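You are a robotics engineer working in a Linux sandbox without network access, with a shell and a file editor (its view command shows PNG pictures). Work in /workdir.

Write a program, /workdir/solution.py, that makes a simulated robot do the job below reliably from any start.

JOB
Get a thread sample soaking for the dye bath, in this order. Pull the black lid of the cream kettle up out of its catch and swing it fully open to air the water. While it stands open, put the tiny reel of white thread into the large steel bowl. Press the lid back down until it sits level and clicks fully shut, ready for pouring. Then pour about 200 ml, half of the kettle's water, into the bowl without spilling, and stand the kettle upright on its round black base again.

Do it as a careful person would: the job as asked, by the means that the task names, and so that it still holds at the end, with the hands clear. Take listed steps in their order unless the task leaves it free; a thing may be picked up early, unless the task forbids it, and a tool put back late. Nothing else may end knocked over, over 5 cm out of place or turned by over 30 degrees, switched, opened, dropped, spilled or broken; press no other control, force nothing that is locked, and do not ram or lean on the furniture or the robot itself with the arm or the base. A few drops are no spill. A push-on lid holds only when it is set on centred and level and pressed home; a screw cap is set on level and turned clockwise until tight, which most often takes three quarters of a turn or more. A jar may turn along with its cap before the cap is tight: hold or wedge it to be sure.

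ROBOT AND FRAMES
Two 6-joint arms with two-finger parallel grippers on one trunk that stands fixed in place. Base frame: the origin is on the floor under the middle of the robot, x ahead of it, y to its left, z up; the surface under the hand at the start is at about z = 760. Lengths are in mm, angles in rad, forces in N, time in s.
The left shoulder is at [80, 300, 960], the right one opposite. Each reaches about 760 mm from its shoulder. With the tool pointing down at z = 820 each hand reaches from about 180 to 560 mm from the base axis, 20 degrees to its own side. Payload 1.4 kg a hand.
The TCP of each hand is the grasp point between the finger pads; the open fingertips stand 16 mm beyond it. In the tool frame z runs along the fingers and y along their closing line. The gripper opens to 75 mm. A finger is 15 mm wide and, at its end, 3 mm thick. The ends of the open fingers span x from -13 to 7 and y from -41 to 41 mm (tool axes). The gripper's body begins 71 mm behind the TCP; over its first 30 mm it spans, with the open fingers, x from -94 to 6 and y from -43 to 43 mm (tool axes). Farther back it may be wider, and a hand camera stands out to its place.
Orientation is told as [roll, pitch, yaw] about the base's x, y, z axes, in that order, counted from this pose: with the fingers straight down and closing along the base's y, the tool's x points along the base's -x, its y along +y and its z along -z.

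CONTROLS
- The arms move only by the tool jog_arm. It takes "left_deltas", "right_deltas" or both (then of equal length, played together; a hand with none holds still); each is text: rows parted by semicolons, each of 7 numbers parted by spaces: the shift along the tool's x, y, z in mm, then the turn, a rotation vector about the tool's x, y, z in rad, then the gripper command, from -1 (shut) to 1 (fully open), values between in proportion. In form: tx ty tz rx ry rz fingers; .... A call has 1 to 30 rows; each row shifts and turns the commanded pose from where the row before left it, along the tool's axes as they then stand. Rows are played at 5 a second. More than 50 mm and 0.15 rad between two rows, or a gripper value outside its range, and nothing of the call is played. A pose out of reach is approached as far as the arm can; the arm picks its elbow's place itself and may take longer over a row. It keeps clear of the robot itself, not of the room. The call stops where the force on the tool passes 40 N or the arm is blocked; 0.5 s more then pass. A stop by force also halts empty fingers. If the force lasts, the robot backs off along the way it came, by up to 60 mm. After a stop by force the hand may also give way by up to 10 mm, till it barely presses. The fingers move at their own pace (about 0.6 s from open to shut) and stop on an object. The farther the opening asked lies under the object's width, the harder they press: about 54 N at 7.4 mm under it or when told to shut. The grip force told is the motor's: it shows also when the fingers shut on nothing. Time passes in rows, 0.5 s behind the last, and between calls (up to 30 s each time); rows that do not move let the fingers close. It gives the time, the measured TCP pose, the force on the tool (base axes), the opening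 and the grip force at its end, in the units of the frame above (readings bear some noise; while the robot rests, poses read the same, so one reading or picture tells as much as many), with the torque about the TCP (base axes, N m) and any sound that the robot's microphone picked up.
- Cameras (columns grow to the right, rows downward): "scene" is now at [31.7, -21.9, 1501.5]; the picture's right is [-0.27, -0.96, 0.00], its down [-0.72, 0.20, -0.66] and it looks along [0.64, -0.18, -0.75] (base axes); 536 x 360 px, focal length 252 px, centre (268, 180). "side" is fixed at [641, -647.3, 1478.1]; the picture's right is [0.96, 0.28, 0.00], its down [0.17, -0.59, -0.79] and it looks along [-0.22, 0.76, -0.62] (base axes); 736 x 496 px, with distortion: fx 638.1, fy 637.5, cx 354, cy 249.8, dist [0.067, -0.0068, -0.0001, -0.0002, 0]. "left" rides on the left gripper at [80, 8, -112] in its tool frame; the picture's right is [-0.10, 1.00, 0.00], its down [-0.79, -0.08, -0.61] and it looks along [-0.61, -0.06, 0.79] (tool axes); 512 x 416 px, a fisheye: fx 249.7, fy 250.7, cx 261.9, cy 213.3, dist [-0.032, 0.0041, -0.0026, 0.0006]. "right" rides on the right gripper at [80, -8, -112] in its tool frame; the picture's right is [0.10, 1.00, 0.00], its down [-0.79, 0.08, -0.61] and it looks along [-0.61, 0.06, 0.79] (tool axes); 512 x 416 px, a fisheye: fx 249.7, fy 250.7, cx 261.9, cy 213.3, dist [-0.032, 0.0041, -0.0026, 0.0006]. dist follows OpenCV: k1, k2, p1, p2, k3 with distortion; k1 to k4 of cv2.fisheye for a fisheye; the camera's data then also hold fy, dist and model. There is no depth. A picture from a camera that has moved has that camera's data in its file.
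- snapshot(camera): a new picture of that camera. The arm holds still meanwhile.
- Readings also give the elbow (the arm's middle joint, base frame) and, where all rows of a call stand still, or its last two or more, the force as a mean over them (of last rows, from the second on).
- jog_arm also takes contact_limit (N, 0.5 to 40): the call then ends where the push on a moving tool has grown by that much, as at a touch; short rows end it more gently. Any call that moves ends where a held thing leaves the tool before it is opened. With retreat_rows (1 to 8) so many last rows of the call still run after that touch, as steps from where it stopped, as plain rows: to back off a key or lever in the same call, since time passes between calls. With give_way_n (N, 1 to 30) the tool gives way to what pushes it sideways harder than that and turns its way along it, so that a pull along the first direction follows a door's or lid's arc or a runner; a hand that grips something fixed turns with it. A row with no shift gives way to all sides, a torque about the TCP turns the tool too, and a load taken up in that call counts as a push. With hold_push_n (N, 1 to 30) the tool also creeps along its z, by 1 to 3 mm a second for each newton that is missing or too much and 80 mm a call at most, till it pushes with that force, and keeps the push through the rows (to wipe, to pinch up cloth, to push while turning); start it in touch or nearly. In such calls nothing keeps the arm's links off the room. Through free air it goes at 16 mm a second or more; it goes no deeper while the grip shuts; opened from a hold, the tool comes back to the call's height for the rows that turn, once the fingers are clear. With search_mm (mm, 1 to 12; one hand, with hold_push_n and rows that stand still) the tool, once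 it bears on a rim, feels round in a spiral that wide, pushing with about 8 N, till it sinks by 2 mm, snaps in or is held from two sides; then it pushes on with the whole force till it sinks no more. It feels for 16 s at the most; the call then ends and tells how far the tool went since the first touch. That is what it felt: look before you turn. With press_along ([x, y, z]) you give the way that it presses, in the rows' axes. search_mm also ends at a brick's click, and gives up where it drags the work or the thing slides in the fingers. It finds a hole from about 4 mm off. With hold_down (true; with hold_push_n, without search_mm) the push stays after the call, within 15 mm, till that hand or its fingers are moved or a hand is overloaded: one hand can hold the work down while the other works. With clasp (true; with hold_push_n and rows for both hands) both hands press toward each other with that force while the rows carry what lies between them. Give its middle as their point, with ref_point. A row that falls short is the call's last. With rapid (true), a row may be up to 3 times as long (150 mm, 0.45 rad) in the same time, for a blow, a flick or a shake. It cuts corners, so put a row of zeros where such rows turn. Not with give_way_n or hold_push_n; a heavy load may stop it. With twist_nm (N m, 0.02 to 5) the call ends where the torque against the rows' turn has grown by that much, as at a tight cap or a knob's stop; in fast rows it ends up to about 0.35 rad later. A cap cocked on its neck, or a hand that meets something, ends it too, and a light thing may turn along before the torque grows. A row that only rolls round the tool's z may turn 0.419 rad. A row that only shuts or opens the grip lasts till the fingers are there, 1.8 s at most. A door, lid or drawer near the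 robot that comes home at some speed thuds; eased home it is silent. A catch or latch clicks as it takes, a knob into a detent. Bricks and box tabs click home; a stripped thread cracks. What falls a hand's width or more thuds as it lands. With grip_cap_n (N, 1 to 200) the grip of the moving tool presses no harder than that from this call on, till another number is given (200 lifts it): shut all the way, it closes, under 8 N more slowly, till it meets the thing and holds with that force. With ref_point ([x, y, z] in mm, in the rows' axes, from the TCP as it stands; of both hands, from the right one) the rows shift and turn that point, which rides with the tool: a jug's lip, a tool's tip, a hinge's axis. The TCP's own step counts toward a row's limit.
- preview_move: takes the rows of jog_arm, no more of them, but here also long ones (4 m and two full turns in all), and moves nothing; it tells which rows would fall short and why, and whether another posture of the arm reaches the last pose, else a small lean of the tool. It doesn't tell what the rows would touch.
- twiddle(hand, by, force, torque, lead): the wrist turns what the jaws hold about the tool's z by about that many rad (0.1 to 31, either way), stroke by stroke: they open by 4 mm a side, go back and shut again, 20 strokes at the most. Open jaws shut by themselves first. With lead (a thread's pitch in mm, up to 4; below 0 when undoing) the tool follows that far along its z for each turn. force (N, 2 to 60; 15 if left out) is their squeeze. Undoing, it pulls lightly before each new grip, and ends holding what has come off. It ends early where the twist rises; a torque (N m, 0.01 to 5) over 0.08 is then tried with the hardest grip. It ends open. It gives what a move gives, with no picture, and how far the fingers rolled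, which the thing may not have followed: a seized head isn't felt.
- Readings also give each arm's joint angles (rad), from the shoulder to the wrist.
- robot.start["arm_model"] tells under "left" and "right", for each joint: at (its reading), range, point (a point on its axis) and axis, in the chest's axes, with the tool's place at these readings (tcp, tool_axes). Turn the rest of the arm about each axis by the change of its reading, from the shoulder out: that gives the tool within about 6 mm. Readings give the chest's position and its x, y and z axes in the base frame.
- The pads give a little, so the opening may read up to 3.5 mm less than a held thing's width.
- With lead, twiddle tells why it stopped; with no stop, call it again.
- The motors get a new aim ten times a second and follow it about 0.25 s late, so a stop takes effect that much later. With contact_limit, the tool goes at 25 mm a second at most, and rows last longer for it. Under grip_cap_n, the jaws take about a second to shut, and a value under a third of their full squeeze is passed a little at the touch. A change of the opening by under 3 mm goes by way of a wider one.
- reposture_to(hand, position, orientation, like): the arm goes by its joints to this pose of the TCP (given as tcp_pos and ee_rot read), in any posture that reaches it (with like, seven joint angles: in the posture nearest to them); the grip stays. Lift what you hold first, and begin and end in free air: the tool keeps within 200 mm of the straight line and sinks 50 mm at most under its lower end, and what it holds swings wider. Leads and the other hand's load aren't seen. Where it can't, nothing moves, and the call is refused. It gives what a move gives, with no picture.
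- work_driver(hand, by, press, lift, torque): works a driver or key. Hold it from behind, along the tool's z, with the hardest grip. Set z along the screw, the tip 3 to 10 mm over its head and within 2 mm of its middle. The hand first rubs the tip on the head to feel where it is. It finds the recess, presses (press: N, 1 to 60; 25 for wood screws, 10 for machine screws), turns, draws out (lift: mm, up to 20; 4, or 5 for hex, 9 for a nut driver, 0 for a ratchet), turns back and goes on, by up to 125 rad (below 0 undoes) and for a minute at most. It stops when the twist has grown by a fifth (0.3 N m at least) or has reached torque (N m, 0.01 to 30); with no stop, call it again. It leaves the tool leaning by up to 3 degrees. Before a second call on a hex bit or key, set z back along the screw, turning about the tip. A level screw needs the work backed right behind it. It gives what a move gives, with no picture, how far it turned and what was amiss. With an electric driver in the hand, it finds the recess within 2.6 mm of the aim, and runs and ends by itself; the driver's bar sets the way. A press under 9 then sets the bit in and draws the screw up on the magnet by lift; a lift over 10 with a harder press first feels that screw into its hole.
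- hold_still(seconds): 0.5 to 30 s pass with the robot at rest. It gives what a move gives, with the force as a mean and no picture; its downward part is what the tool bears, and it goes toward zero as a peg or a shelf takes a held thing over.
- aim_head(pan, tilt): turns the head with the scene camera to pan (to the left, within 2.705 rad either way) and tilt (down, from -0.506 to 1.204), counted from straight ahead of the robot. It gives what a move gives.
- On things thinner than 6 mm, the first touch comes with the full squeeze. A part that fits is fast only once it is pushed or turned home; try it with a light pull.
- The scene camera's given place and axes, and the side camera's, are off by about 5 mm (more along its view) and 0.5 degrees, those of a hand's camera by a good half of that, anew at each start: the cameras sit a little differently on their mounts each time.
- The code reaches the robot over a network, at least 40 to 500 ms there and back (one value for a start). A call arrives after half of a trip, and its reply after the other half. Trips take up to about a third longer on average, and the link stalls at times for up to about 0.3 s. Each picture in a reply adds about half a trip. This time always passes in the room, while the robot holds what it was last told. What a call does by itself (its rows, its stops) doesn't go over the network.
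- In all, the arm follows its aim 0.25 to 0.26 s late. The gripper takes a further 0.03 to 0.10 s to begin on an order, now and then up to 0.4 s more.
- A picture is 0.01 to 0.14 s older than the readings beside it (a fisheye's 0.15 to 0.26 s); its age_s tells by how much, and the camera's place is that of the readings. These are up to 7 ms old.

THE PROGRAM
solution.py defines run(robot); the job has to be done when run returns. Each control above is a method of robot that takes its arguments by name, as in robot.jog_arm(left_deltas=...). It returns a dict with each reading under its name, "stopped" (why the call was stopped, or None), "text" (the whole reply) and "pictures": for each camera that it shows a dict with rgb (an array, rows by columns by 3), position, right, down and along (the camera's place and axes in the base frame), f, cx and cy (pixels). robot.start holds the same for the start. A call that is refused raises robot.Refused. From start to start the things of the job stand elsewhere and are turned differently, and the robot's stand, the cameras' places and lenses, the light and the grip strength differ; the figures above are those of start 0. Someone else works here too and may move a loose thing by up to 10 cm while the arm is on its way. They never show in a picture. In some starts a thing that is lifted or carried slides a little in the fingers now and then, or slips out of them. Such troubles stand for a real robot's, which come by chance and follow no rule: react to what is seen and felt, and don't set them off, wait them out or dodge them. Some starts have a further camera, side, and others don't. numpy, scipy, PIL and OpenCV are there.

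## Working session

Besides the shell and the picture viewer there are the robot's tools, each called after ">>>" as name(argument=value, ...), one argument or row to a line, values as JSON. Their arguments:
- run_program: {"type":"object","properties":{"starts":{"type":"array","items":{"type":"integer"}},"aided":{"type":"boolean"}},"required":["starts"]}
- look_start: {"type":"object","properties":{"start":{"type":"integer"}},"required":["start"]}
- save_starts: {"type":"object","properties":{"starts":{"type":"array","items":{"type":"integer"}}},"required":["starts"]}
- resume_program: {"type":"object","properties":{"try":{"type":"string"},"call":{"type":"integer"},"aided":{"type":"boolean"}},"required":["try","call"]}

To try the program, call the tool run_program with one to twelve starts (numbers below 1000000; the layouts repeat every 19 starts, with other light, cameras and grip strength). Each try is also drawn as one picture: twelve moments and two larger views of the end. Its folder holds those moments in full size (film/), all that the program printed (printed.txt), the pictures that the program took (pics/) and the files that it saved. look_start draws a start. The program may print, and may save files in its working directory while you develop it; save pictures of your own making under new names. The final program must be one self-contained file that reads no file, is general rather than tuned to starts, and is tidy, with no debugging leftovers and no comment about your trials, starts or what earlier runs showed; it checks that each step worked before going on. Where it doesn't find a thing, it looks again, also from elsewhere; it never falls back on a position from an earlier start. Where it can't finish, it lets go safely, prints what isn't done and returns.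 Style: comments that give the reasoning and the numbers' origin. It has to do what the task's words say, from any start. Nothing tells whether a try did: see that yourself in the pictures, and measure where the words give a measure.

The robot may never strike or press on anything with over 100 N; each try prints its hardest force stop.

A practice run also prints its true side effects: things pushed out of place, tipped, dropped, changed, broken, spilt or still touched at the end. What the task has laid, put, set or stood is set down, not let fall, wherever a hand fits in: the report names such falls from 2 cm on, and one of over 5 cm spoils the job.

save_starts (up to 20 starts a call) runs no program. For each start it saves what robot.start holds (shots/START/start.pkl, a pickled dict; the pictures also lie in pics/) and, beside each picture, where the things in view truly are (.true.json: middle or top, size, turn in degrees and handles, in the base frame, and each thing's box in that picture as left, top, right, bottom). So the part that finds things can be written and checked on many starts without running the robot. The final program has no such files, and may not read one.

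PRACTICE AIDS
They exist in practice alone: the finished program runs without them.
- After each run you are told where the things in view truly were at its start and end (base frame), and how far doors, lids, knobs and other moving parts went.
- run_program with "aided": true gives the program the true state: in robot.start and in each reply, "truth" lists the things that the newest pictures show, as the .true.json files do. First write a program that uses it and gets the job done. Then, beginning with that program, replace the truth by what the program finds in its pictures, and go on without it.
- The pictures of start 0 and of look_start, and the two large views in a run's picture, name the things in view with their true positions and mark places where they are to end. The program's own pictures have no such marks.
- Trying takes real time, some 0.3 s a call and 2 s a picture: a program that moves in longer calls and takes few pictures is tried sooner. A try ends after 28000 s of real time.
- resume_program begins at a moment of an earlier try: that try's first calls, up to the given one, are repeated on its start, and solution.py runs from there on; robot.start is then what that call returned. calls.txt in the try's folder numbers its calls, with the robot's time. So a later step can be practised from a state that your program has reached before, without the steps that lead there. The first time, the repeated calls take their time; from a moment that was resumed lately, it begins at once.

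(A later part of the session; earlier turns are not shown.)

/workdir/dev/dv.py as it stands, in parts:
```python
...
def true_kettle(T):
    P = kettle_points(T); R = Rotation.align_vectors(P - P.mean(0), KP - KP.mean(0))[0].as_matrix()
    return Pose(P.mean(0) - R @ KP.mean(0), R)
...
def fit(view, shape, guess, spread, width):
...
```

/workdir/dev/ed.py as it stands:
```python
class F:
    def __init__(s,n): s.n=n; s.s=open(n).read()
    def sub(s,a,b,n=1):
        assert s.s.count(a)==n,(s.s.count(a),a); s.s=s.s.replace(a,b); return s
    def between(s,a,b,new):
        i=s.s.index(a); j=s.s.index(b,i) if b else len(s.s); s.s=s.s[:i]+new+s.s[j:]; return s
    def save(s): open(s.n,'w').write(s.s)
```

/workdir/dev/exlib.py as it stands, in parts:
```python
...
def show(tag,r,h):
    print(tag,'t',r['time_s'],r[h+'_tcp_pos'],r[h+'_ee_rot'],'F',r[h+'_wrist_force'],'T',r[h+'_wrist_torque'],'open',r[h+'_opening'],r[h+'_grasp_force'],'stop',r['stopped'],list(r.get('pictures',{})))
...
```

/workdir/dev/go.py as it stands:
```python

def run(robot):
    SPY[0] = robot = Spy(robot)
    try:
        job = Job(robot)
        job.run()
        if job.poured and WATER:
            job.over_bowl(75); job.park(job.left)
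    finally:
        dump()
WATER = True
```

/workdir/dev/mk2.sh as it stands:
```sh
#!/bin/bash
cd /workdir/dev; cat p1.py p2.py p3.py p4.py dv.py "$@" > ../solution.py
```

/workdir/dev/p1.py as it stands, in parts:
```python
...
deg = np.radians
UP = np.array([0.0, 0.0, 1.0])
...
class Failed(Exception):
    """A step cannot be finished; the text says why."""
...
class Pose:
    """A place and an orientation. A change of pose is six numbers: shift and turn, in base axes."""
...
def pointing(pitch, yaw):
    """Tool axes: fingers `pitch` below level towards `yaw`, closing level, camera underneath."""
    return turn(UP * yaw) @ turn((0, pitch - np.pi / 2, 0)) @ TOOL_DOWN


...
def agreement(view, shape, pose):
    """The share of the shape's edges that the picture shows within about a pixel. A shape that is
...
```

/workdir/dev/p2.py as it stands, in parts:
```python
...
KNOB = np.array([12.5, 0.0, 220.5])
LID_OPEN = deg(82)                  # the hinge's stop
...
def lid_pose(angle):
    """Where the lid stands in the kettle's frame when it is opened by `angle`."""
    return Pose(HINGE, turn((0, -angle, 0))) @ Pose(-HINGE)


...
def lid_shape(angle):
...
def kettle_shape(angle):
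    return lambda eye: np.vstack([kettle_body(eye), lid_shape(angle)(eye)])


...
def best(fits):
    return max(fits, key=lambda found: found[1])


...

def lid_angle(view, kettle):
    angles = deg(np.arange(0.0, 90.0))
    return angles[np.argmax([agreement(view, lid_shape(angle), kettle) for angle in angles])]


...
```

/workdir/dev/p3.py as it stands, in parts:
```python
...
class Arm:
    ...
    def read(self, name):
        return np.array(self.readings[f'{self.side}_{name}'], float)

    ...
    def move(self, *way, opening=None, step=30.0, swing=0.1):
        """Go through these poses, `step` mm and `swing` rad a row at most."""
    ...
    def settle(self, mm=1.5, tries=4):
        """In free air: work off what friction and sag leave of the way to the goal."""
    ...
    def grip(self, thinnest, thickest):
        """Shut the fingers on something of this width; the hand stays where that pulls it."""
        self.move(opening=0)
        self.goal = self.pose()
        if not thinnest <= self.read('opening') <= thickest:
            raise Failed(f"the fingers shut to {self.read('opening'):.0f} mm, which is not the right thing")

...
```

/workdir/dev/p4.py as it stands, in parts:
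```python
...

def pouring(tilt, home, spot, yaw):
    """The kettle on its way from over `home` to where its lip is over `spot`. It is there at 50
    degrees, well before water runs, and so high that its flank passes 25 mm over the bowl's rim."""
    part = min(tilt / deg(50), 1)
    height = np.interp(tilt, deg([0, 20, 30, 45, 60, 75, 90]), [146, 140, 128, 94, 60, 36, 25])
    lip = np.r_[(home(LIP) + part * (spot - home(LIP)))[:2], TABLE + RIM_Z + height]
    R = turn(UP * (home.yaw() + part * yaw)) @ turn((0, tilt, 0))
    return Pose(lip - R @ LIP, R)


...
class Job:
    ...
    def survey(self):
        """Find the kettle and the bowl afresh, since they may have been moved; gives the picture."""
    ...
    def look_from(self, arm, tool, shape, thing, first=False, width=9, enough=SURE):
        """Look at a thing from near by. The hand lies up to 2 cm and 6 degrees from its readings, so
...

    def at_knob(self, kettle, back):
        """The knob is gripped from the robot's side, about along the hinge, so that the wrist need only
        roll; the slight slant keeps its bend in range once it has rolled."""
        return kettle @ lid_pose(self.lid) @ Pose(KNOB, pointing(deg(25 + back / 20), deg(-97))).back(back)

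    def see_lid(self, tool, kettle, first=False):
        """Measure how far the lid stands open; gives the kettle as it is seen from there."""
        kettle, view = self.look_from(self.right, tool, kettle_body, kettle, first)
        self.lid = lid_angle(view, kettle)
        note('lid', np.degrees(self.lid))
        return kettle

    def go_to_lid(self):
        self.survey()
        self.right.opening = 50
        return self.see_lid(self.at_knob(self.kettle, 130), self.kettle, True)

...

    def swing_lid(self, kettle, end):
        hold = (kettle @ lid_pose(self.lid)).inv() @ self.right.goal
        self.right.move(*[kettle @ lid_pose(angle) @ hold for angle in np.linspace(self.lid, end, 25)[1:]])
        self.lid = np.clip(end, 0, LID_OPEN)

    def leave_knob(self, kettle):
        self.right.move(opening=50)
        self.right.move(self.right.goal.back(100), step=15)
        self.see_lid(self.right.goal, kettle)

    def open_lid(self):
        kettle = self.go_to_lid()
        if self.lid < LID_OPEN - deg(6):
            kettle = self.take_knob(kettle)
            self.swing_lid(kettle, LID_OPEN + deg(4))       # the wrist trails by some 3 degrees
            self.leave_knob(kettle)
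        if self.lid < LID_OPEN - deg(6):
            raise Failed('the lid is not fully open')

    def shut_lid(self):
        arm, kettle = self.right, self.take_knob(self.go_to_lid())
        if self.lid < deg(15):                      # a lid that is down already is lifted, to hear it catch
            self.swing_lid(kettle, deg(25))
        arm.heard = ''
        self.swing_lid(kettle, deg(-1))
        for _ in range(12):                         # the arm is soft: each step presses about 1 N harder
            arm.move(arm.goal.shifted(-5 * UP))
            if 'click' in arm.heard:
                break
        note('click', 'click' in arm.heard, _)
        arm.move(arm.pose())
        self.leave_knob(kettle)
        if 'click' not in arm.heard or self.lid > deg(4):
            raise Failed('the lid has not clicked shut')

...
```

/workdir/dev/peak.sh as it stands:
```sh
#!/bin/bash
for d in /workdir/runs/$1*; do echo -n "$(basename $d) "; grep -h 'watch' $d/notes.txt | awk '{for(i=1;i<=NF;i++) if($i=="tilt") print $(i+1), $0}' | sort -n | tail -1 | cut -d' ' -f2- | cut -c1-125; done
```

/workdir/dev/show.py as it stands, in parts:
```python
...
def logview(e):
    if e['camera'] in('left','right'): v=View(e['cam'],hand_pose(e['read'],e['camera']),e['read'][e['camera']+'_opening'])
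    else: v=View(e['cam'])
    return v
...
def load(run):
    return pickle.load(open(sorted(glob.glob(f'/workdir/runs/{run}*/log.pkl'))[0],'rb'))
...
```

```bash
cd /workdir/dev; cp p4.py p4_v2.py; python3 - <<'EOF'
from ed import F
f=F('p4.py')
f.between("    def at_knob(self","    def swing_lid",'''    def see_lid(self, kettle):
        """Measure how far the lid stands open, from half way along its swing, where both of its ends
        are in view; gives the kettle as it is seen from there."""
        self.right.opening = 50
        kettle, view = self.look_from(self.right, at_knob(kettle, LID_OPEN / 2, 140), kettle_body, kettle, True)
        self.lid, score = locate_lid(view, kettle)
        note('lid', np.degrees(self.lid), score)
        if score < 0.35:
            raise Failed('the lid is not to be seen')
        return kettle

    def take_knob(self, kettle):
        arm = self.right
        for back in (120, 55):
            kettle, _ = self.look_from(arm, at_knob(kettle, self.lid, back), kettle_shape(self.lid), kettle, back > 100)
        arm.move(at_knob(kettle, self.lid, 1), step=12)
        arm.settle()
        arm.grip(17, 26)                            # the knob is 22 mm wide
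        return kettle

''')
f.sub("        self.see_lid(self.right.goal, kettle)\n","        self.see_lid(kettle)\n")
f.sub("        kettle = self.go_to_lid()\n","        self.survey()\n        kettle = self.see_lid(self.kettle)\n")
f.sub("        arm, kettle = self.right, self.take_knob(self.go_to_lid())\n","        self.survey()\n        arm, kettle = self.right, self.take_knob(self.see_lid(self.kettle))\n")
f.sub('''def pouring(tilt''','''def at_knob(kettle, lid, back):
    """The knob is gripped from the robot's side, about along the hinge, so that the wrist need only roll;
    the slight slant keeps its bend in range once it has rolled. 2 mm up, the fingertips clear the lid."""
    return kettle @ lid_pose(lid) @ Pose(KNOB + 2 * UP, pointing(deg(25 + back / 20), deg(-97))).back(back)


def pouring(tilt''')
f.save()
f=F('p2.py')
f.sub('''def lid_angle(view, kettle):
    angles = deg(np.arange(0.0, 90.0))
    return angles[np.argmax([agreement(view, lid_shape(angle), kettle) for angle in angles])]
''','''def locate_lid(view, kettle):
    """The angle by which the lid stands open, and how well it agrees."""
    return best((angle, agreement(view, lid_shape(angle), kettle)) for angle in deg(np.arange(0.0, 87.0)))
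''')
f.save()
EOF
cat > t30.py <<'EOF'
exec(open('/workdir/dev/show.py').read().split("if __name__")[0])
exec(open('/workdir/dev/dv.py').read().split("def kettle_points")[1].join(['def kettle_points','']).split('_fit = fit')[0])
def note(*a): pass
def tilt_of(k): return np.degrees(np.arctan2(-k.R[2, 0], k.R[2, 2]))
for p in sorted(glob.glob('/workdir/runs/02[134]*/log.pkl')):
    old=[];new=[];so=[];sn=[]
    for e in pickle.load(open(p,'rb')):
        if e['camera']!='left' or not e['truth'] or not e['fits'] or e['fits'][0]['name']!='kettle_shape': continue
        f=[f for f in e['fits'] if f['name']=='kettle_shape'][-1]; T={t['name']:t for t in e['truth']}
        try: k=true_kettle(T)
        except KeyError: continue
        if tilt_of(k)<80.5: continue
        v=logview(e); v.pose=Pose(*f['view'])
        q,s=fit(v,kettle_shape(0),Pose(*f['guess']),f['spread'],9)
        old.append(tilt_of(Pose(*f['pose']))-tilt_of(k)); new.append(tilt_of(q)-tilt_of(k)); so.append(f['score']); sn.append(s)
    if old: print(p.split('/')[3],len(old),'old %.2f±%.2f (%.2f) new %.2f±%.2f (%.2f)'%(np.mean(old),np.std(old),np.mean(so),np.mean(new),np.std(new),np.mean(sn)),flush=True)
EOF
python3 t30.py
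```

```text
021_start1 3 old 0.80±0.14 (0.70) new 0.67±0.13 (0.70)
021_start16 4 old -0.33±0.10 (0.72) new -0.55±0.11 (0.72)
021_start17 3 old 0.77±0.22 (0.65) new 0.85±0.11 (0.68)
021_start2 3 old 1.14±0.08 (0.73) new 1.15±0.09 (0.73)
021_start5 4 old 0.81±0.06 (0.71) new 0.73±0.12 (0.73)
023_start3 3 old 0.71±0.14 (0.70) new 0.80±0.08 (0.70)
023_start7 3 old 1.32±0.20 (0.67) new 1.15±0.16 (0.70)
023_start8 4 old 0.79±0.09 (0.70) new 0.85±0.12 (0.71)
023_start9 3 old 0.81±0.10 (0.70) new 0.69±0.13 (0.71)
024_start10 3 old 0.97±0.11 (0.70) new 0.93±0.02 (0.72)
024_start11 3 old 1.09±0.09 (0.70) new 0.91±0.11 (0.72)
024_start12 3 old 0.86±0.19 (0.68) new 0.84±0.07 (0.68)
024_start13 4 old 0.61±0.04 (0.70) new 0.53±0.12 (0.71)
024_start14 4 old 1.01±0.15 (0.68) new 0.97±0.13 (0.69)
024_start6 3 old 1.33±0.35 (0.71) new 1.22±0.20 (0.72)
```

```bash
cd /workdir/dev; ./mk2.sh go.py; python3 -m pyflakes ../solution.py 2>&1 | head
```

```text
python3.13: No module named pyflakes
```

>>> run_program(
  starts=[15,18,20,21,24,35,36],
  aided=true,
)

```text
start 15: the program ran to its end; ended at 303 s after 194 calls; force stops 0; side effects: none; picture: runs/025_start15/film.png
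truly, at the start (base frame, mm): kettle lid middle [561.0, -93.0, 975.0], turned to -0.0 degrees (shut 0.0, open 82.0); thread spool middle [342.0, 359.0, 781.0], turned -43.0 degrees; dye bowl middle [561.0, 171.0, 822.0], turned -100.0 degrees; kettle middle [560.0, -121.0, 874.0], turned -90.0 degrees; kettle plug middle [540.0, -330.0, 781.0], turned -90.0 degrees; kettle switch middle [463.0, -145.0, 798.0], turned to 0.0 degrees (shut 0.0, open 14.0); kettle base cord middle [569.0, -218.0, 769.0]; kettle base middle [560.0, -90.0, 771.0], turned -90.0 degrees; ball winder crank middle [660.0, -570.0, 823.0], turned to 0.0 degrees (shut 0.0, open 360.0); ball winder core middle [740.0, -130.0, 807.0], turned -90.0 degrees; ball winder core middle [800.0, -210.0, 807.0], turned -90.0 degrees
truly, at the end (base frame, mm): kettle lid middle [560.0, -93.0, 975.0], turned to -0.0 degrees (shut 0.0, open 82.0); thread spool middle [597.0, 175.0, 778.0], turned 134.0 degrees; dye bowl middle [561.0, 171.0, 822.0], turned -100.0 degrees; kettle middle [560.0, -121.0, 874.0], turned -89.0 degrees; kettle plug middle [540.0, -330.0, 781.0], turned -90.0 degrees; kettle switch middle [463.0, -146.0, 798.0], turned to 0.0 degrees (shut 0.0, open 14.0); ball winder crank middle [660.0, -570.0, 823.0], turned to 0.0 degrees (shut 0.0, open 360.0); kettle base cord middle [569.0, -218.0, 769.0]
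truly, parts that move: kettle lid turns from 0 (shut) to 82 (open) degrees: -0 at the start, -0 to 81.9 on the way, -0 at the end; kettle switch turns from 0 (shut) to 14 (open) degrees: 0 at the start, 0 to 0 on the way, 0 at the end; ball winder crank turns from 0 (shut) to 360 (open) degrees: 0 at the start, 0 to 0 on the way, 0 at the end; ball winder chuck turns from 0 (shut) to 360 (open) degrees: 0 at the start, 0 to 0 on the way, 0 at the end; spool winder run key slides from 0 (shut) to 2 (open) mm: -0 at the start, -0 to -0 on the way, -0 at the end
put the reel into the bowl: it found no way there; nothing moved
put the reel into the bowl: the thing is not where it was
done

start 18: the program ran to its end; ended at 305 s after 195 calls; force stops 0; side effects: none; picture: runs/025_start18/film.png
truly, at the start (base frame, mm): kettle lid middle [611.0, -143.0, 975.0], turned to -0.0 degrees (shut 0.0, open 82.0); thread spool middle [412.0, 168.0, 781.0], turned -135.0 degrees; dye bowl middle [638.0, 132.0, 822.0], turned -10.0 degrees; kettle middle [610.0, -171.0, 874.0], turned -90.0 degrees; kettle base top [610.0, -140.0, 777.0], turned 0.0 degrees; kettle switch middle [513.0, -195.0, 798.0], turned to 0.0 degrees (shut 0.0, open 14.0); kettle plug middle [590.0, -380.0, 781.0], turned -90.0 degrees; kettle base cord middle [619.0, -268.0, 769.0]; kettle base middle [610.0, -140.0, 771.0], turned -90.0 degrees; ball winder core middle [790.0, -180.0, 807.0], turned -90.0 degrees
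truly, at the end (base frame, mm): kettle lid middle [610.0, -144.0, 975.0], turned to -0.0 degrees (shut 0.0, open 82.0); thread spool middle [667.0, 135.0, 778.0], turned 129.0 degrees; dye bowl middle [638.0, 132.0, 822.0], turned -10.0 degrees; kettle middle [612.0, -172.0, 874.0], turned -85.0 degrees; kettle base top [610.0, -140.0, 777.0], turned 0.0 degrees; kettle plug middle [590.0, -380.0, 781.0], turned -90.0 degrees; kettle switch middle [518.0, -204.0, 798.0], turned to 0.0 degrees (shut 0.0, open 14.0); kettle base cord middle [619.0, -268.0, 769.0]
truly, parts that move: kettle lid turns from 0 (shut) to 82 (open) degrees: -0 at the start, -0 to 82 on the way, -0 at the end; kettle switch turns from 0 (shut) to 14 (open) degrees: 0 at the start, 0 to 0 on the way, 0 at the end; ball winder crank turns from 0 (shut) to 360 (open) degrees: 0 at the start, 0 to 0 on the way, 0 at the end; ball winder chuck turns from 0 (shut) to 360 (open) degrees: 0 at the start, 0 to 0 on the way, 0 at the end
done

start 20: the program ran to its end; ended at 776 s after 571 calls; force stops 0; side effects: none; picture: runs/025_start20/film.png
truly, at the start (base frame, mm): kettle lid middle [611.0, -93.0, 975.0], turned to -0.0 degrees (shut 0.0, open 82.0); thread spool middle [449.0, 92.0, 781.0], turned 157.0 degrees; dye bowl middle [667.0, 194.0, 822.0], turned 6.0 degrees; kettle middle [610.0, -121.0, 874.0], turned -90.0 degrees; kettle switch middle [513.0, -145.0, 798.0], turned to 0.0 degrees (shut 0.0, open 14.0); kettle plug middle [590.0, -330.0, 781.0], turned -90.0 degrees; kettle base cord middle [619.0, -218.0, 769.0]; kettle base middle [610.0, -90.0, 771.0], turned -90.0 degrees; ball winder crank middle [710.0, -570.0, 823.0], turned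 to 0.0 degrees (shut 0.0, open 360.0); ball winder core middle [790.0, -130.0, 807.0], turned -90.0 degrees
truly, at the end (base frame, mm): kettle lid middle [610.0, -94.0, 975.0], turned to -0.0 degrees (shut 0.0, open 82.0); thread spool middle [695.0, 211.0, 778.0], turned 137.0 degrees; dye bowl middle [667.0, 194.0, 822.0], turned 6.0 degrees; kettle middle [608.0, -122.0, 874.0], turned -94.0 degrees; kettle plug middle [590.0, -330.0, 781.0], turned -90.0 degrees; kettle switch middle [510.0, -139.0, 798.0], turned to 0.0 degrees (shut 0.0, open 14.0); ball winder crank middle [710.0, -570.0, 823.0], turned to 0.0 degrees (shut 0.0, open 360.0); kettle base cord middle [619.0, -218.0, 769.0]
truly, parts that move: kettle lid turns from 0 (shut) to 82 (open) degrees: -0 at the start, -0 to 81.7 on the way, -0 at the end; kettle switch turns from 0 (shut) to 14 (open) degrees: 0 at the start, 0 to 0 on the way, 0 at the end; ball winder crank turns from 0 (shut) to 360 (open) degrees: 0 at the start, 0 to 0 on the way, 0 at the end; ball winder chuck turns from 0 (shut) to 360 (open) degrees: 0 at the start, 0 to 0 on the way, 0 at the end
put the reel into the bowl: the thing is not where it was
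pour and stand the kettle back: a pose is out of reach
pour and stand the kettle back: a pose is out of reach
pour and stand the kettle back: a pose is out of reach
pour and stand the kettle back: a pose is out of reach
pour and stand the kettle back: a pose is out of reach
pour and stand the kettle back: a pose is out of reach
not done: pour and stand the kettle back

start 21: the program ran to its end; ended at 239 s after 174 calls; force stops 0; side effects: none; picture: runs/025_start21/film.png
truly, at the start (base frame, mm): kettle lid middle [611.0, -143.0, 975.0], turned to -0.0 degrees (shut 0.0, open 82.0); thread spool middle [461.0, 237.0, 781.0], turned -60.0 degrees; dye bowl middle [645.0, 112.0, 822.0], turned -10.0 degrees; kettle middle [610.0, -171.0, 874.0], turned -90.0 degrees; kettle switch middle [513.0, -195.0, 798.0], turned to 0.0 degrees (shut 0.0, open 14.0); kettle plug middle [590.0, -380.0, 781.0], turned -90.0 degrees; kettle base cord middle [619.0, -268.0, 769.0]; kettle base middle [610.0, -140.0, 771.0], turned -90.0 degrees; ball winder core middle [790.0, -180.0, 807.0], turned -90.0 degrees
truly, at the end (base frame, mm): kettle lid middle [609.0, -143.0, 975.0], turned to -0.0 degrees (shut 0.0, open 82.0); thread spool middle [687.0, 103.0, 778.0], turned 158.0 degrees; dye bowl middle [645.0, 112.0, 822.0], turned -10.0 degrees; kettle middle [609.0, -171.0, 874.0], turned -90.0 degrees; kettle plug middle [590.0, -380.0, 781.0], turned -90.0 degrees; kettle switch middle [512.0, -195.0, 798.0], turned to 0.0 degrees (shut 0.0, open 14.0); kettle base cord middle [619.0, -268.0, 769.0]
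truly, parts that move: kettle lid turns from 0 (shut) to 82 (open) degrees: -0 at the start, -0 to 82 on the way, -0 at the end; kettle switch turns from 0 (shut) to 14 (open) degrees: 0 at the start, 0 to 0 on the way, 0 at the end; ball winder crank turns from 0 (shut) to 360 (open) degrees: 0 at the start, 0 to 0 on the way, 0 at the end; ball winder chuck turns from 0 (shut) to 360 (open) degrees: 0 at the start, 0 to 0 on the way, 0 at the end; spool winder run key slides from 0 (shut) to 2 (open) mm: -0 at the start, -0 to -0 on the way, -0 at the end
done

start 24: the program ran to its end; ended at 270 s after 169 calls; force stops 0; side effects: none; picture: runs/025_start24/film.png
truly, at the start (base frame, mm): kettle lid middle [511.0, -93.0, 975.0], turned to -0.0 degrees (shut 0.0, open 82.0); thread spool middle [373.0, 356.0, 781.0], turned 101.0 degrees; dye bowl middle [514.0, 181.0, 822.0], turned 178.0 degrees; kettle middle [510.0, -121.0, 874.0], turned -90.0 degrees; kettle plug middle [490.0, -330.0, 781.0], turned -90.0 degrees; kettle switch middle [413.0, -145.0, 798.0], turned to 0.0 degrees (shut 0.0, open 14.0); kettle base cord middle [519.0, -218.0, 769.0]; kettle base middle [510.0, -90.0, 771.0], turned -90.0 degrees; ball winder core middle [690.0, -130.0, 807.0], turned -90.0 degrees; ball winder crank middle [610.0, -570.0, 823.0], turned to 0.0 degrees (shut 0.0, open 360.0); ball winder core middle [750.0, -210.0, 807.0], turned -90.0 degrees; ball winder chuck middle [760.0, -498.0, 811.0], turned to 0.0 degrees (shut 0.0, open 360.0)
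truly, at the end (base frame, mm): kettle lid middle [510.0, -93.0, 975.0], turned to -0.0 degrees (shut 0.0, open 82.0); thread spool middle [534.0, 174.0, 778.0], turned -37.0 degrees; dye bowl middle [514.0, 181.0, 822.0], turned 178.0 degrees; kettle middle [510.0, -121.0, 874.0], turned -90.0 degrees; kettle plug middle [490.0, -330.0, 781.0], turned -90.0 degrees; ball winder crank middle [610.0, -570.0, 823.0], turned to 0.0 degrees (shut 0.0, open 360.0); kettle switch middle [413.0, -146.0, 798.0], turned to 0.0 degrees (shut 0.0, open 14.0); kettle base cord middle [519.0, -218.0, 769.0]; taut yarn hank middle [626.0, 650.0, 813.0], turned -90.0 degrees
truly, parts that move: kettle lid turns from 0 (shut) to 82 (open) degrees: -0 at the start, -0 to 82 on the way, -0 at the end; kettle switch turns from 0 (shut) to 14 (open) degrees: 0 at the start, 0 to 0 on the way, 0 at the end; ball winder crank turns from 0 (shut) to 360 (open) degrees: 0 at the start, 0 to 0 on the way, 0 at the end; ball winder chuck turns from 0 (shut) to 360 (open) degrees: 0 at the start, 0 to 0 on the way, 0 at the end; spool winder run key slides from 0 (shut) to 2 (open) mm: -0 at the start, -0 to -0 on the way, -0 at the end
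done

start 35: the program ran to its end; ended at 255 s after 181 calls; force stops 0; side effects: none; picture: runs/025_start35/film.png
truly, at the start (base frame, mm): kettle lid middle [611.0, -143.0, 975.0], turned to -0.0 degrees (shut 0.0, open 82.0); thread spool middle [399.0, 265.0, 781.0], turned -158.0 degrees; dye bowl middle [640.0, 106.0, 822.0], turned 4.0 degrees; kettle middle [610.0, -171.0, 874.0], turned -90.0 degrees; kettle switch middle [513.0, -195.0, 798.0], turned to 0.0 degrees (shut 0.0, open 14.0); kettle plug middle [590.0, -380.0, 781.0], turned -90.0 degrees; kettle base cord middle [619.0, -268.0, 769.0]; kettle base middle [610.0, -140.0, 771.0], turned -90.0 degrees; ball winder core middle [790.0, -180.0, 807.0], turned -90.0 degrees
truly, at the end (base frame, mm): kettle lid middle [611.0, -144.0, 975.0], turned to -0.0 degrees (shut 0.0, open 82.0); thread spool middle [674.0, 97.0, 778.0], turned -56.0 degrees; dye bowl middle [640.0, 106.0, 822.0], turned 4.0 degrees; kettle middle [611.0, -172.0, 874.0], turned -89.0 degrees; kettle plug middle [590.0, -380.0, 781.0], turned -90.0 degrees; kettle switch middle [515.0, -198.0, 798.0], turned to 0.0 degrees (shut 0.0, open 14.0); kettle base cord middle [619.0, -268.0, 769.0]
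truly, parts that move: kettle lid turns from 0 (shut) to 82 (open) degrees: -0 at the start, -0 to 82 on the way, -0 at the end; kettle switch turns from 0 (shut) to 14 (open) degrees: 0 at the start, 0 to 0 on the way, 0 at the end; ball winder crank turns from 0 (shut) to 360 (open) degrees: 0 at the start, 0 to 0 on the way, 0 at the end; ball winder chuck turns from 0 (shut) to 360 (open) degrees: 0 at the start, 0 to 0 on the way, 0 at the end
done

start 36: the program ran to its end; ended at 318 s after 176 calls; force stops 0; side effects: none; picture: runs/025_start36/film.png
truly, at the start (base frame, mm): kettle lid middle [511.0, -143.0, 975.0], turned to -0.0 degrees (shut 0.0, open 82.0); thread spool middle [352.0, 285.0, 781.0], turned -145.0 degrees; dye bowl middle [520.0, 107.0, 822.0], turned -84.0 degrees; kettle middle [510.0, -171.0, 874.0], turned -90.0 degrees; kettle switch middle [413.0, -195.0, 798.0], turned to 0.0 degrees (shut 0.0, open 14.0); kettle plug middle [490.0, -380.0, 781.0], turned -90.0 degrees; kettle base cord middle [519.0, -268.0, 769.0]; kettle base middle [510.0, -140.0, 771.0], turned -90.0 degrees; ball winder core middle [690.0, -180.0, 807.0], turned -90.0 degrees; ball winder core middle [750.0, -260.0, 807.0], turned -90.0 degrees; taut yarn hank middle [626.0, 600.0, 813.0], turned -90.0 degrees; ball winder crank middle [610.0, -620.0, 823.0], turned to 0.0 degrees (shut 0.0, open 360.0); ball winder chuck middle [760.0, -548.0, 811.0], turned to 0.0 degrees (shut 0.0, open 360.0); empty spool middle [750.0, -40.0, 811.0], turned -90.0 degrees
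truly, at the end (base frame, mm): kettle lid middle [510.0, -143.0, 975.0], turned to -0.0 degrees (shut 0.0, open 82.0); thread spool middle [546.0, 104.0, 778.0], turned 130.0 degrees; dye bowl middle [520.0, 107.0, 822.0], turned -84.0 degrees; kettle middle [510.0, -171.0, 874.0], turned -88.0 degrees; kettle plug middle [490.0, -380.0, 781.0], turned -90.0 degrees; kettle switch middle [414.0, -198.0, 798.0], turned to 0.0 degrees (shut 0.0, open 14.0); kettle base cord middle [519.0, -268.0, 769.0]; ball winder crank middle [610.0, -620.0, 823.0], turned to 0.0 degrees (shut 0.0, open 360.0); taut yarn hank middle [626.0, 600.0, 813.0], turned -90.0 degrees; kettle base middle [510.0, -140.0, 771.0], turned -90.0 degrees
truly, parts that move: kettle lid turns from 0 (shut) to 82 (open) degrees: -0 at the start, -0 to 82 on the way, -0 at the end; kettle switch turns from 0 (shut) to 14 (open) degrees: 0 at the start, 0 to 0 on the way, 0 at the end; ball winder crank turns from 0 (shut) to 360 (open) degrees: 0 at the start, 0 to 0 on the way, 0 at the end; ball winder chuck turns from 0 (shut) to 360 (open) degrees: 0 at the start, 0 to 0 on the way, 0 at the end; spool winder run key slides from 0 (shut) to 2 (open) mm: -0 at the start, -0 to -0 on the way, -0 at the end
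put the reel into the bowl: it found no way there; nothing moved
done
```

```bash
cd /workdir/dev; ./peak.sh 025; grep -h -E ' lid [0-9]|floor|click' ../runs/025*/notes.txt | cut -d' ' -f3- | tr '\n' ';'; echo; grep -v -E 'fit #' ../runs/025_start20/notes.txt | awk '/levelled/{c++} c==1' | cut -c1-270
```

```text
025_start15 #153 t=254 watch 0.71 true [545.6 -97.1 971.1] tilt 82.30 lean -0.5 | fit-true [-6.8 -5.3 -1.5] [-0.5  0.4  0.1] | err [ 0.  
025_start18 #152 t=251 watch 0.67 true [ 645.2 -135.2  972. ] tilt 82.37 lean -0.4 | fit-true [-7.2  7.8 -1.3] [-0.6  0.2 -2.1] | err [ 0
025_start20 #457 t=631 watch 0.69 true [657.1 -71.  963.6] tilt 80.70 lean -0.6 | fit-true [-4.9 -1.   0.2] [-0.3  0.3 -0.2] | err [-0.1 
025_start21 #132 t=185 watch 0.74 true [ 627.4 -157.8  968.8] tilt 82.51 lean -0.4 | fit-true [-12.7   3.3  -1. ] [-0.5  0.8 -1.3] | err 
025_start24 #128 t=209 watch 0.73 true [501.7 -89.4 969.8] tilt 82.77 lean -0.9 | fit-true [-8.4 -5.3  0. ] [-0.4  0.6 -1.7] | err [-0.  
025_start35 #142 t=210 watch 0.70 true [ 631.9 -162.8  969.6] tilt 82.23 lean -0.2 | fit-true [-4.3 -6.   1.5] [-0.9 -0.1  0.3] | err [-0
025_start36 #133 t=246 watch 0.72 true [ 509.4 -163.2  968.8] tilt 82.20 lean -0.3 | fit-true [-3.6 -4.1  0.7] [-0.7  0.3 -0.3] | err [-0
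lid 1.00 0.70;lid 81.00 0.61;floor 21.55;lid 81.00 0.58; !! 92 168.2 None ['heard: click'];click True 0;lid 1.00 0.67;lid 1.00 0.71;lid 82.00 0.61;floor 20.97;lid 82.00 0.64; !! 95 185.7 None ['heard: click'];click True 0;lid 1.00 0.52;lid 1.00 0.73;lid 81.00 0.58;floor 21.96;lid 81.00 0.61; !! 85 158.3 None ['heard: click'];click True 0;lid 1.00 0.70;lid 0.00 0.70;lid 82.00 0.58;floor 25.07;lid 82.00 0.57; !! 74 119.9 None ['heard: click'];click True 0;lid 1.00 0.68;lid 1.00 0.72;lid 82.00 0.67;floor 22.60;lid 82.00 0.63; !! 70 130.7 None ['heard: click'];click True 0;lid 1.00 0.68;lid 1.00 0.67;lid 82.00 0.63;floor 19.26;lid 81.00 0.63; !! 82 130.7 None ['heard: click'];click True 1;lid 1.00 0.71;lid 1.00 0.72;lid 81.00 0.69;floor 19.16;lid 81.00 0.65; !! 75 157.3 None ['heard: click'];click True 0;lid 1.00 0.67;
#99 t=184 levelled 0.88 <[607.6 -83.5 776. ] [ 0.2  0.3 86.2]> <[662.5 190.1 760. ] [-0.3 -0.1  0.2]>
#108 t=197 watch 0.87 true [612.3 -88.6 776. ] tilt -0.00 lean -0.0 | fit-true [-5.2  1.6  0.3] [-0.5 -0.   0.2] | err [-0.7 -1.4 -0.9] [ 1.   0.  -0.5] op 21.3 lead [-0.3 -1.4 -3.3] [-0.5  0.7  0.1]
#108 t=197 plan 35 10
#110 t=200 watch 0.87 true [613.6 -88.3 777.4] tilt -0.67 lean 0.1 | fit-true [-4.9  1.4  1.1] [-0.9 -0.3  0.2] | err [-0.5  1.5 -8. ] [-0.6  1.3  0.6] op 21.3 lead [-0.8 -2.4 -3.9] [ 0.1  0.7 -0.3]
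#112 t=202 watch 0.85 true [603.6 -89.9 781.5] tilt -0.04 lean 2.6 | fit-true [-5.1  1.1  0.5] [-0.7 -0.1  0.5] | err [ 6.7  4.6 20.9] [ 0.7 -2.4  0.6] op 21.3 lead [-1.1 -1.4 -9.5] [-0.3  1.6  0.2]
#114 t=204 watch 0.82 true [616.5 -86.4 832.5] tilt -0.59 lean 0.6 | fit-true [-5.3  2.1 -0.2] [-0.5 -0.1  0.5] | err [-3.5  1.8  3.1] [-0.1 -0.4  0.2] op 21.3 lead [3.5 1.9 5.1] [ 0.3 -0.1  0.6]
#116 t=206 watch 0.84 true [616.5 -88.1 838.7] tilt 11.80 lean 1.0 | fit-true [-5.5  0.8 -0.5] [-0.7  0.   0.3] | err [-0.8 -0.6 11.5] [ 0.4 -1.3 -0.4] op 21.3 lead [1.1 3.1 7.3] [ 0.2 -0.4  0.7]
#118 t=209 watch 0.81 true [637.1 -86.5 892.5] tilt 24.12 lean -1.8 | fit-true [-3.7  2.1  1.1] [-0.5 -0.5  0.3] | err [ -3.6  -1.2 -19.8] [-0.6  2.   0.1] op 21.3 lead [ 0.5  2.7 15.3] [ 0.5 -1.3  0.5]
#120 t=211 watch 0.77 true [638.  -85.8 889.2] tilt 37.80 lean -0.3 | fit-true [-6.4  1.3 -0.4] [-0.5  0.3  0. ] | err [ 4.7  3.6 -3.2] [ 0.3 -0.4 -0.2] op 21.0 lead [-2.   1.8  1.5] [0.  0.2 0.5]
#122 t=213 watch 0.73 true [660.3 -64.  906.7] tilt 49.63 lean -1.1 | fit-true [-6.4 -0.6 -0.7] [-0.4  0.3 -0.3] | err [ 1.  -2.5 -4.1] [ 0.   0.3 -0.6] op 21.0 lead [ 1.3  4.3 -0.7] [ 0.3 -0.1  0.4]
#124 t=216 watch 0.70 true [659.7 -78.6 913.6] tilt 60.43 lean 0.2 | fit-true [-5.6 -0.8 -0.3] [-0.5  0.1 -0. ] | err [-0.2  1.6  3.2] [ 0.8 -0.8  0.1] op 21.0 lead [ 2.   2.5 -3.6] [ 0.3  0.  -0. ]
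#126 t=218 watch 0.72 true [661.6 -72.4 931.8] tilt 67.26 lean -0.6 | fit-true [-5.3 -0.9 -0.2] [-0.6  0.1 -0.1] | err [-1.5 -1.4 -0.5] [-0.2  0.1 -0.4] op 21.0 lead [ 1.9  3.6 -1.4] [ 0.9 -0.5  0. ]
#128 t=220 watch 0.72 true [660.7 -76.6 941.8] tilt 71.52 lean -0.7 | fit-true [-5.9 -0.8 -0.3] [-0.4  0.4 -0.1] | err [-1.1  0.2 -0.5] [ 0.  -0.1  0. ] op 21.0 lead [ 0.8  2.6 -1.7] [ 0.7 -0.5 -0.3]
#130 t=223 watch 0.71 true [657.9 -75.7 944.3] tilt 74.64 lean -0.1 | fit-true [-5.7 -0.3 -0.4] [-0.3  0.5 -0.1] | err [ 0.2 -0.8  1.4] [ 0.4 -0.3 -0.2] op 21.0 lead [ 0.   2.8 -2.1] [ 0.7 -0.5 -0.3]
#132 t=225 watch 0.71 true [658.2 -75.4 948.2] tilt 75.60 lean -0.4 | fit-true [-4.5 -1.6 -0. ] [-0.5  0.4  0. ] | err [-1.   0.1  1.6] [-0.1 -0.2 -0.1] op 21.0 lead [ 0.2  2.2 -1.1] [ 1.  -0.7 -0.4]
#134 t=227 watch 0.70 true [661.  -72.6 959. ] tilt 77.09 lean -1.7 | fit-true [-5.7 -0.8 -1.1] [-0.3  0.8 -0.1] | err [-0.8 -0.3 -4.5] [-0.3  0.8  0.3] op 21.0 lead [-0.5  2.3 -0. ] [ 0.9 -0.8 -0.5]
#136 t=230 watch 0.69 true [657.1 -73.7 959.2] tilt 78.43 lean -0.6 | fit-true [-4.9 -1.1 -0.1] [-0.5  0.3 -0.2] | err [ 0.4  1.4 -0.6] [-0.2  0.1  0.2] op 21.0 lead [-1.1  2.1 -3.2] [ 0.7 -0.3 -0.3]
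#136 t=230 TROUBLE pour and stand the kettle back a pose is out of reach
#138 t=232 watch 0.70 true [651.5 -67.5 924.8] tilt 76.86 lean 1.8 | fit-true [-5.3 -1.1  0. ] [-0.4  0.5 -0.2] | err [-1.4 -9.5 25.4] [ 1.6 -1.9 -0.6] op 21.0 lead [-0.6  4.1 -4. ] [ 0.5 -0.1 -0. ]
#140 t=234 watch 0.73 true [660.2 -79.8 928.4] tilt 65.14 lean -0.4 | fit-true [-6.1 -0.3  0.2] [-0.7  0.1 -0.2] | err [-3.7 -2.4  0.3] [-0.1  0.4  0.3] op 21.0 lead [-1.6 -2.6 13.8] [ 1.6 -1.5 -0.4]
#142 t=236 watch 0.75 true [654.  -70.3 906.9] tilt 52.73 lean 0.5 | fit-true [-6.2 -0.1 -0.8] [-0.4  0.5  0.1] | err [-0.6 -1.6  0.2] [-0.6 -0.2  0.4] op 21.0 lead [-4.1 -4.3 14. ] [ 1.5 -1.2 -0.2]
#144 t=239 watch 0.75 true [641.5 -94.2 890.9] tilt 39.78 lean 1.1 | fit-true [-5.8  1.6 -0.5] [-0.6  0.   0.1] | err [0.3 4.2 1.4] [ 0.5 -0.5  0.4] op 21.0 lead [-4.5 -5.4 14.1] [ 1.1 -1.3  0. ]
#146 t=241 watch 0.81 true [620.5 -98.6 873.7] tilt 24.35 lean 3.2 | fit-true [-4.5  0.9 -0.2] [-1.  -0.5  0.4] | err [-0.2  0.2 -1. ] [-0.4 -0.4  0.1] op 20.4 lead [-4.3 -2.5 15.1] [ 1.4 -1.7  0.3]
#148 t=243 watch 0.86 true [619.6 -92.6 857.1] tilt 10.53 lean 0.3 | fit-true [-6.1  1.7 -1.8] [-0.6  0.2  0.6] | err [-0.5  0.9  0.3] [-0.1 -0.   0.1] op 20.8 lead [-4.4 -2.3 14.4] [ 1.1 -1.9  0.3]
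#150 t=245 watch 0.88 true [613.8 -88.  850.6] tilt -1.17 lean -0.3 | fit-true [-5.2  3.1 -0.8] [-0.4  0.   0.5] | err [  0.5   0.3 -12.1] [-0.5  1.   0.1] op 20.8 lead [-4.8 -1.7 14.5] [ 1.  -2.   0.4]
#152 t=247 watch 0.87 true [607.3 -87.4 853.6] tilt -1.06 lean 0.7 | fit-true [-4.3  2.1 -0.7] [-0.7 -0.2  0.2] | err [ 4.6  2.3 13.6] [-0.6 -0.5  0.2] op 20.8 lead [-4.4 -1.5  6.1] [ 0.7 -1.3  0.5]
#154 t=249 watch 0.87 true [621.3 -84.9 860.7] tilt -1.72 lean -3.2 | fit-true [-4.6  2.9 -1.2] [-0.3 -0.   0.5] | err [ -5.3  -2.8 -30.2] [-0.9  3.3 -0.1] op 20.8 lead [-1.2  0.1 15.6] [ 0.2 -1.6  0.6]
#156 t=251 watch 0.86 true [600.2 -92.  802.2] tilt -0.12 lean 1.0 | fit-true [-5.3  2.6 -0.3] [-0.2  0.3  0.6] | err [7.4 1.  4.3] [ 0.2 -1.  -0.4] op 20.8 lead [-5.  -1.8 -5.6] [-0.4  0.7  0.5]
#158 t=253 watch 0.86 true [604.  -90.4 793.6] tilt -0.40 lean 0.5 | fit-true [-4.7  2.   0.1] [-0.3  0.1  0.1] | err [4.1 0.8 1.4] [-0.1 -0.6 -0.3] op 20.8 lead [ 0.2 -1.1 -2.6] [-0.3 -0.   0.2]
#160 t=254 watch 0.88 true [609.7 -93.  791.8] tilt 0.12 lean -0.0 | fit-true [-4.7  2.1 -0.1] [-0.4 -0.   0.5] | err [0.6 1.3 1.4] [ 0.4 -0.2  0. ] op 20.8 lead [ 3.1 -0.6 -1.5] [-0.4 -0.5  0. ]
#162 t=256 watch 0.89 true [611.3 -93.  783. ] tilt 0.09 lean -0.1 | fit-true [-6.3  2.6 -0.4] [-0.2  0.5  0.7] | err [-0.   0.8  1.8] [ 0.4 -0.4 -0.1] op 20.8 lead [ 3.5  0.4 -0.6] [-0.1 -0.6  0. ]
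#164 t=258 watch 0.87 true [611.6 -92.6 776. ] tilt -0.02 lean 0.0 | fit-true [-5.3  1.6  0.2] [-0.3  0.2  0.2] | err [-1.1  1.8 -0.2] [ 0.3 -0.   0.3] op 20.8 lead [3.5 0.9 0.7] [ 0.2 -0.9 -0. ]
#172 t=274 survey 0.94 0.84 <[605.8 -93.6 784.9] [-0.2  0.2 85.2]> <[663.2 190.3 765.3] [-0.2 -0.4 -0.2]>
```

```bash
cd /workdir/dev; for s in 15 36; do grep -v -E 'fit #|watch' ../runs/025_start$s/notes.txt | head -24 | cut -c1-300; echo; done
```

```text
#6 t=8 survey 0.92 0.90 <[544.1 -93.  783.5] [-0.   0.3 90.1]> <[551.1 164.6 762.7] [-0.  -0.1  0. ]>
#8 t=16 lid 1.00 0.70
#22 t=40 lid 81.00 0.61
#26 t=47 survey 0.92 0.90 <[545.5 -93.2 781.8] [ 0.2  0.2 90. ]> <[551.1 164.6 762.6] [-0.  -0.1  0. ]>
   !! 29 56.4 None ["left hand out of reach, approached as far as the arm can: row 6 (row 6: the arm would meet the robot's body; short by 4.0 mm and 0.017 rad)"]
#29 t=56 short [left [241.8 339.8 972. ] err [0. 0. 0.] [0. 0. 0.] lag [0. 0. 0.] [0. 0. 0.] F [0.9 0.9 3.7] op 75.2]
#29 t=56 TROUBLE put the reel into the bowl it found no way there; nothing moved
#33 t=62 survey 0.91 0.90 <[545.5 -93.2 781.8] [ 0.2  0.3 90. ]> <[551.1 164.6 762.7] [-0.  -0.1  0. ]>
#37 t=72 reel? [336. 355. 790.] 0.94 <[352.4 363.5 777.1] [ 0.7 -0.1  0.3]>
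#43 t=82 TROUBLE put the reel into the bowl the thing is not where it was
#47 t=88 survey 0.91 0.90 <[545.5 -93.2 781.8] [ 0.2  0.2 90. ]> <[551.1 164.6 762.6] [-0.  -0.1  0. ]>
#51 t=97 reel? [402. 286. 790.] 0.90 <[415.5 286.2 785.7] [ 0.2 -1.1 -2.4]>
#60 t=113 place pitch 72
#63 t=119 place pitch 72
#66 t=122 place pitch 72
#69 t=127 down [left [592.9 182.1 804.6] err [ 0.1 -0.8  0.7] [-0.2 -0.1  0.2] lag [ 1.5 -1.5 -1. ] [-0.5 -0.3  0. ] F [-6.2  2.7  0.5] op 25.3]
#71 t=131 place pitch 72
#75 t=135 floor 21.55
#79 t=143 survey 0.91 0.89 <[544.7 -93.  783.3] [-0.1  0.3 90. ]> <[551.3 164.7 762.7] [-0.  -0.2  0. ]>
#82 t=151 lid 81.00 0.58
   !! 92 168.2 None ['heard: click']
#93 t=169 click True 0
#99 t=176 lid 1.00 0.67
#103 t=184 survey 0.92 0.89 <[544.9 -93.2 783.7] [-0.1  0.3 90.3]> <[551.3 164.7 762.7] [-0.  -0.2  0. ]>

#6 t=10 survey 0.88 0.88 <[ 507.4 -145.6  786.8] [-0.1  0.2 89.8]> <[518.  101.7 772.4] [ 0.  -0.7  0. ]>
#8 t=18 lid 1.00 0.72
#21 t=43 lid 81.00 0.69
#24 t=49 survey 0.84 0.87 <[ 510.2 -148.4  784.1] [ 0.1  0.6 90.3]> <[518.1 101.8 772.3] [ 0.  -0.7  0. ]>
   !! 27 59.4 None ["left hand out of reach, approached as far as the arm can: row 8 (row 8: the arm would meet the robot's body; short by 14.0 mm and 0.0 rad)"]
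#27 t=59 short [left [255.8 289.2 964.1] err [0. 0. 0.] [0. 0. 0.] lag [0. 0. 0.] [0. 0. 0.] F [1.5 0.4 2.4] op 75.2]
#27 t=59 TROUBLE put the reel into the bowl it found no way there; nothing moved
#31 t=67 survey 0.84 0.87 <[ 509.9 -148.1  784.2] [ 0.1  0.6 90.4]> <[518.1 101.8 772.3] [ 0.  -0.7  0. ]>
#35 t=78 reel? [354. 286. 790.] 0.93 <[358.6 281.9 782.3] [-0.5 -0.1 -0.9]>
#44 t=95 place pitch 72
#47 t=100 place pitch 72
#50 t=104 place pitch 72
#53 t=110 down [left [551.1 119.  805.6] err [ 1.1 -0.9 -0.2] [-0.3 -0.5 -0. ] lag [ 1.9 -3.1 -2.9] [-0.4 -0.2 -0.4] F [-8.5  3.2  0.6] op 25.2]
#55 t=115 place pitch 72
#59 t=119 floor 19.16
#63 t=129 survey 0.84 0.87 <[ 510.2 -148.3  784.1] [ 0.1  0.6 90.3]> <[518.3 101.9 772.2] [ 0.  -0.7  0. ]>
#65 t=137 lid 81.00 0.65
   !! 75 157.3 None ['heard: click']
#76 t=158 click True 0
#82 t=167 lid 1.00 0.67
#85 t=173 survey 0.89 0.87 <[ 507.4 -146.6  786.6] [-0.1  0.3 91.2]> <[518.3 101.9 772.3] [ 0.  -0.7  0. ]>
#88 t=181 levelled 0.83 <[ 507.5 -143.9  776. ] [ 0.   0.5 91.6]> <[516.6 100.8 760. ] [-0.4  0.   0.2]>
#99 t=198 plan 15 0
#165 t=291 off [-0.6 -0.1  0.3] [-0.7 -0.2 -0.1]
```

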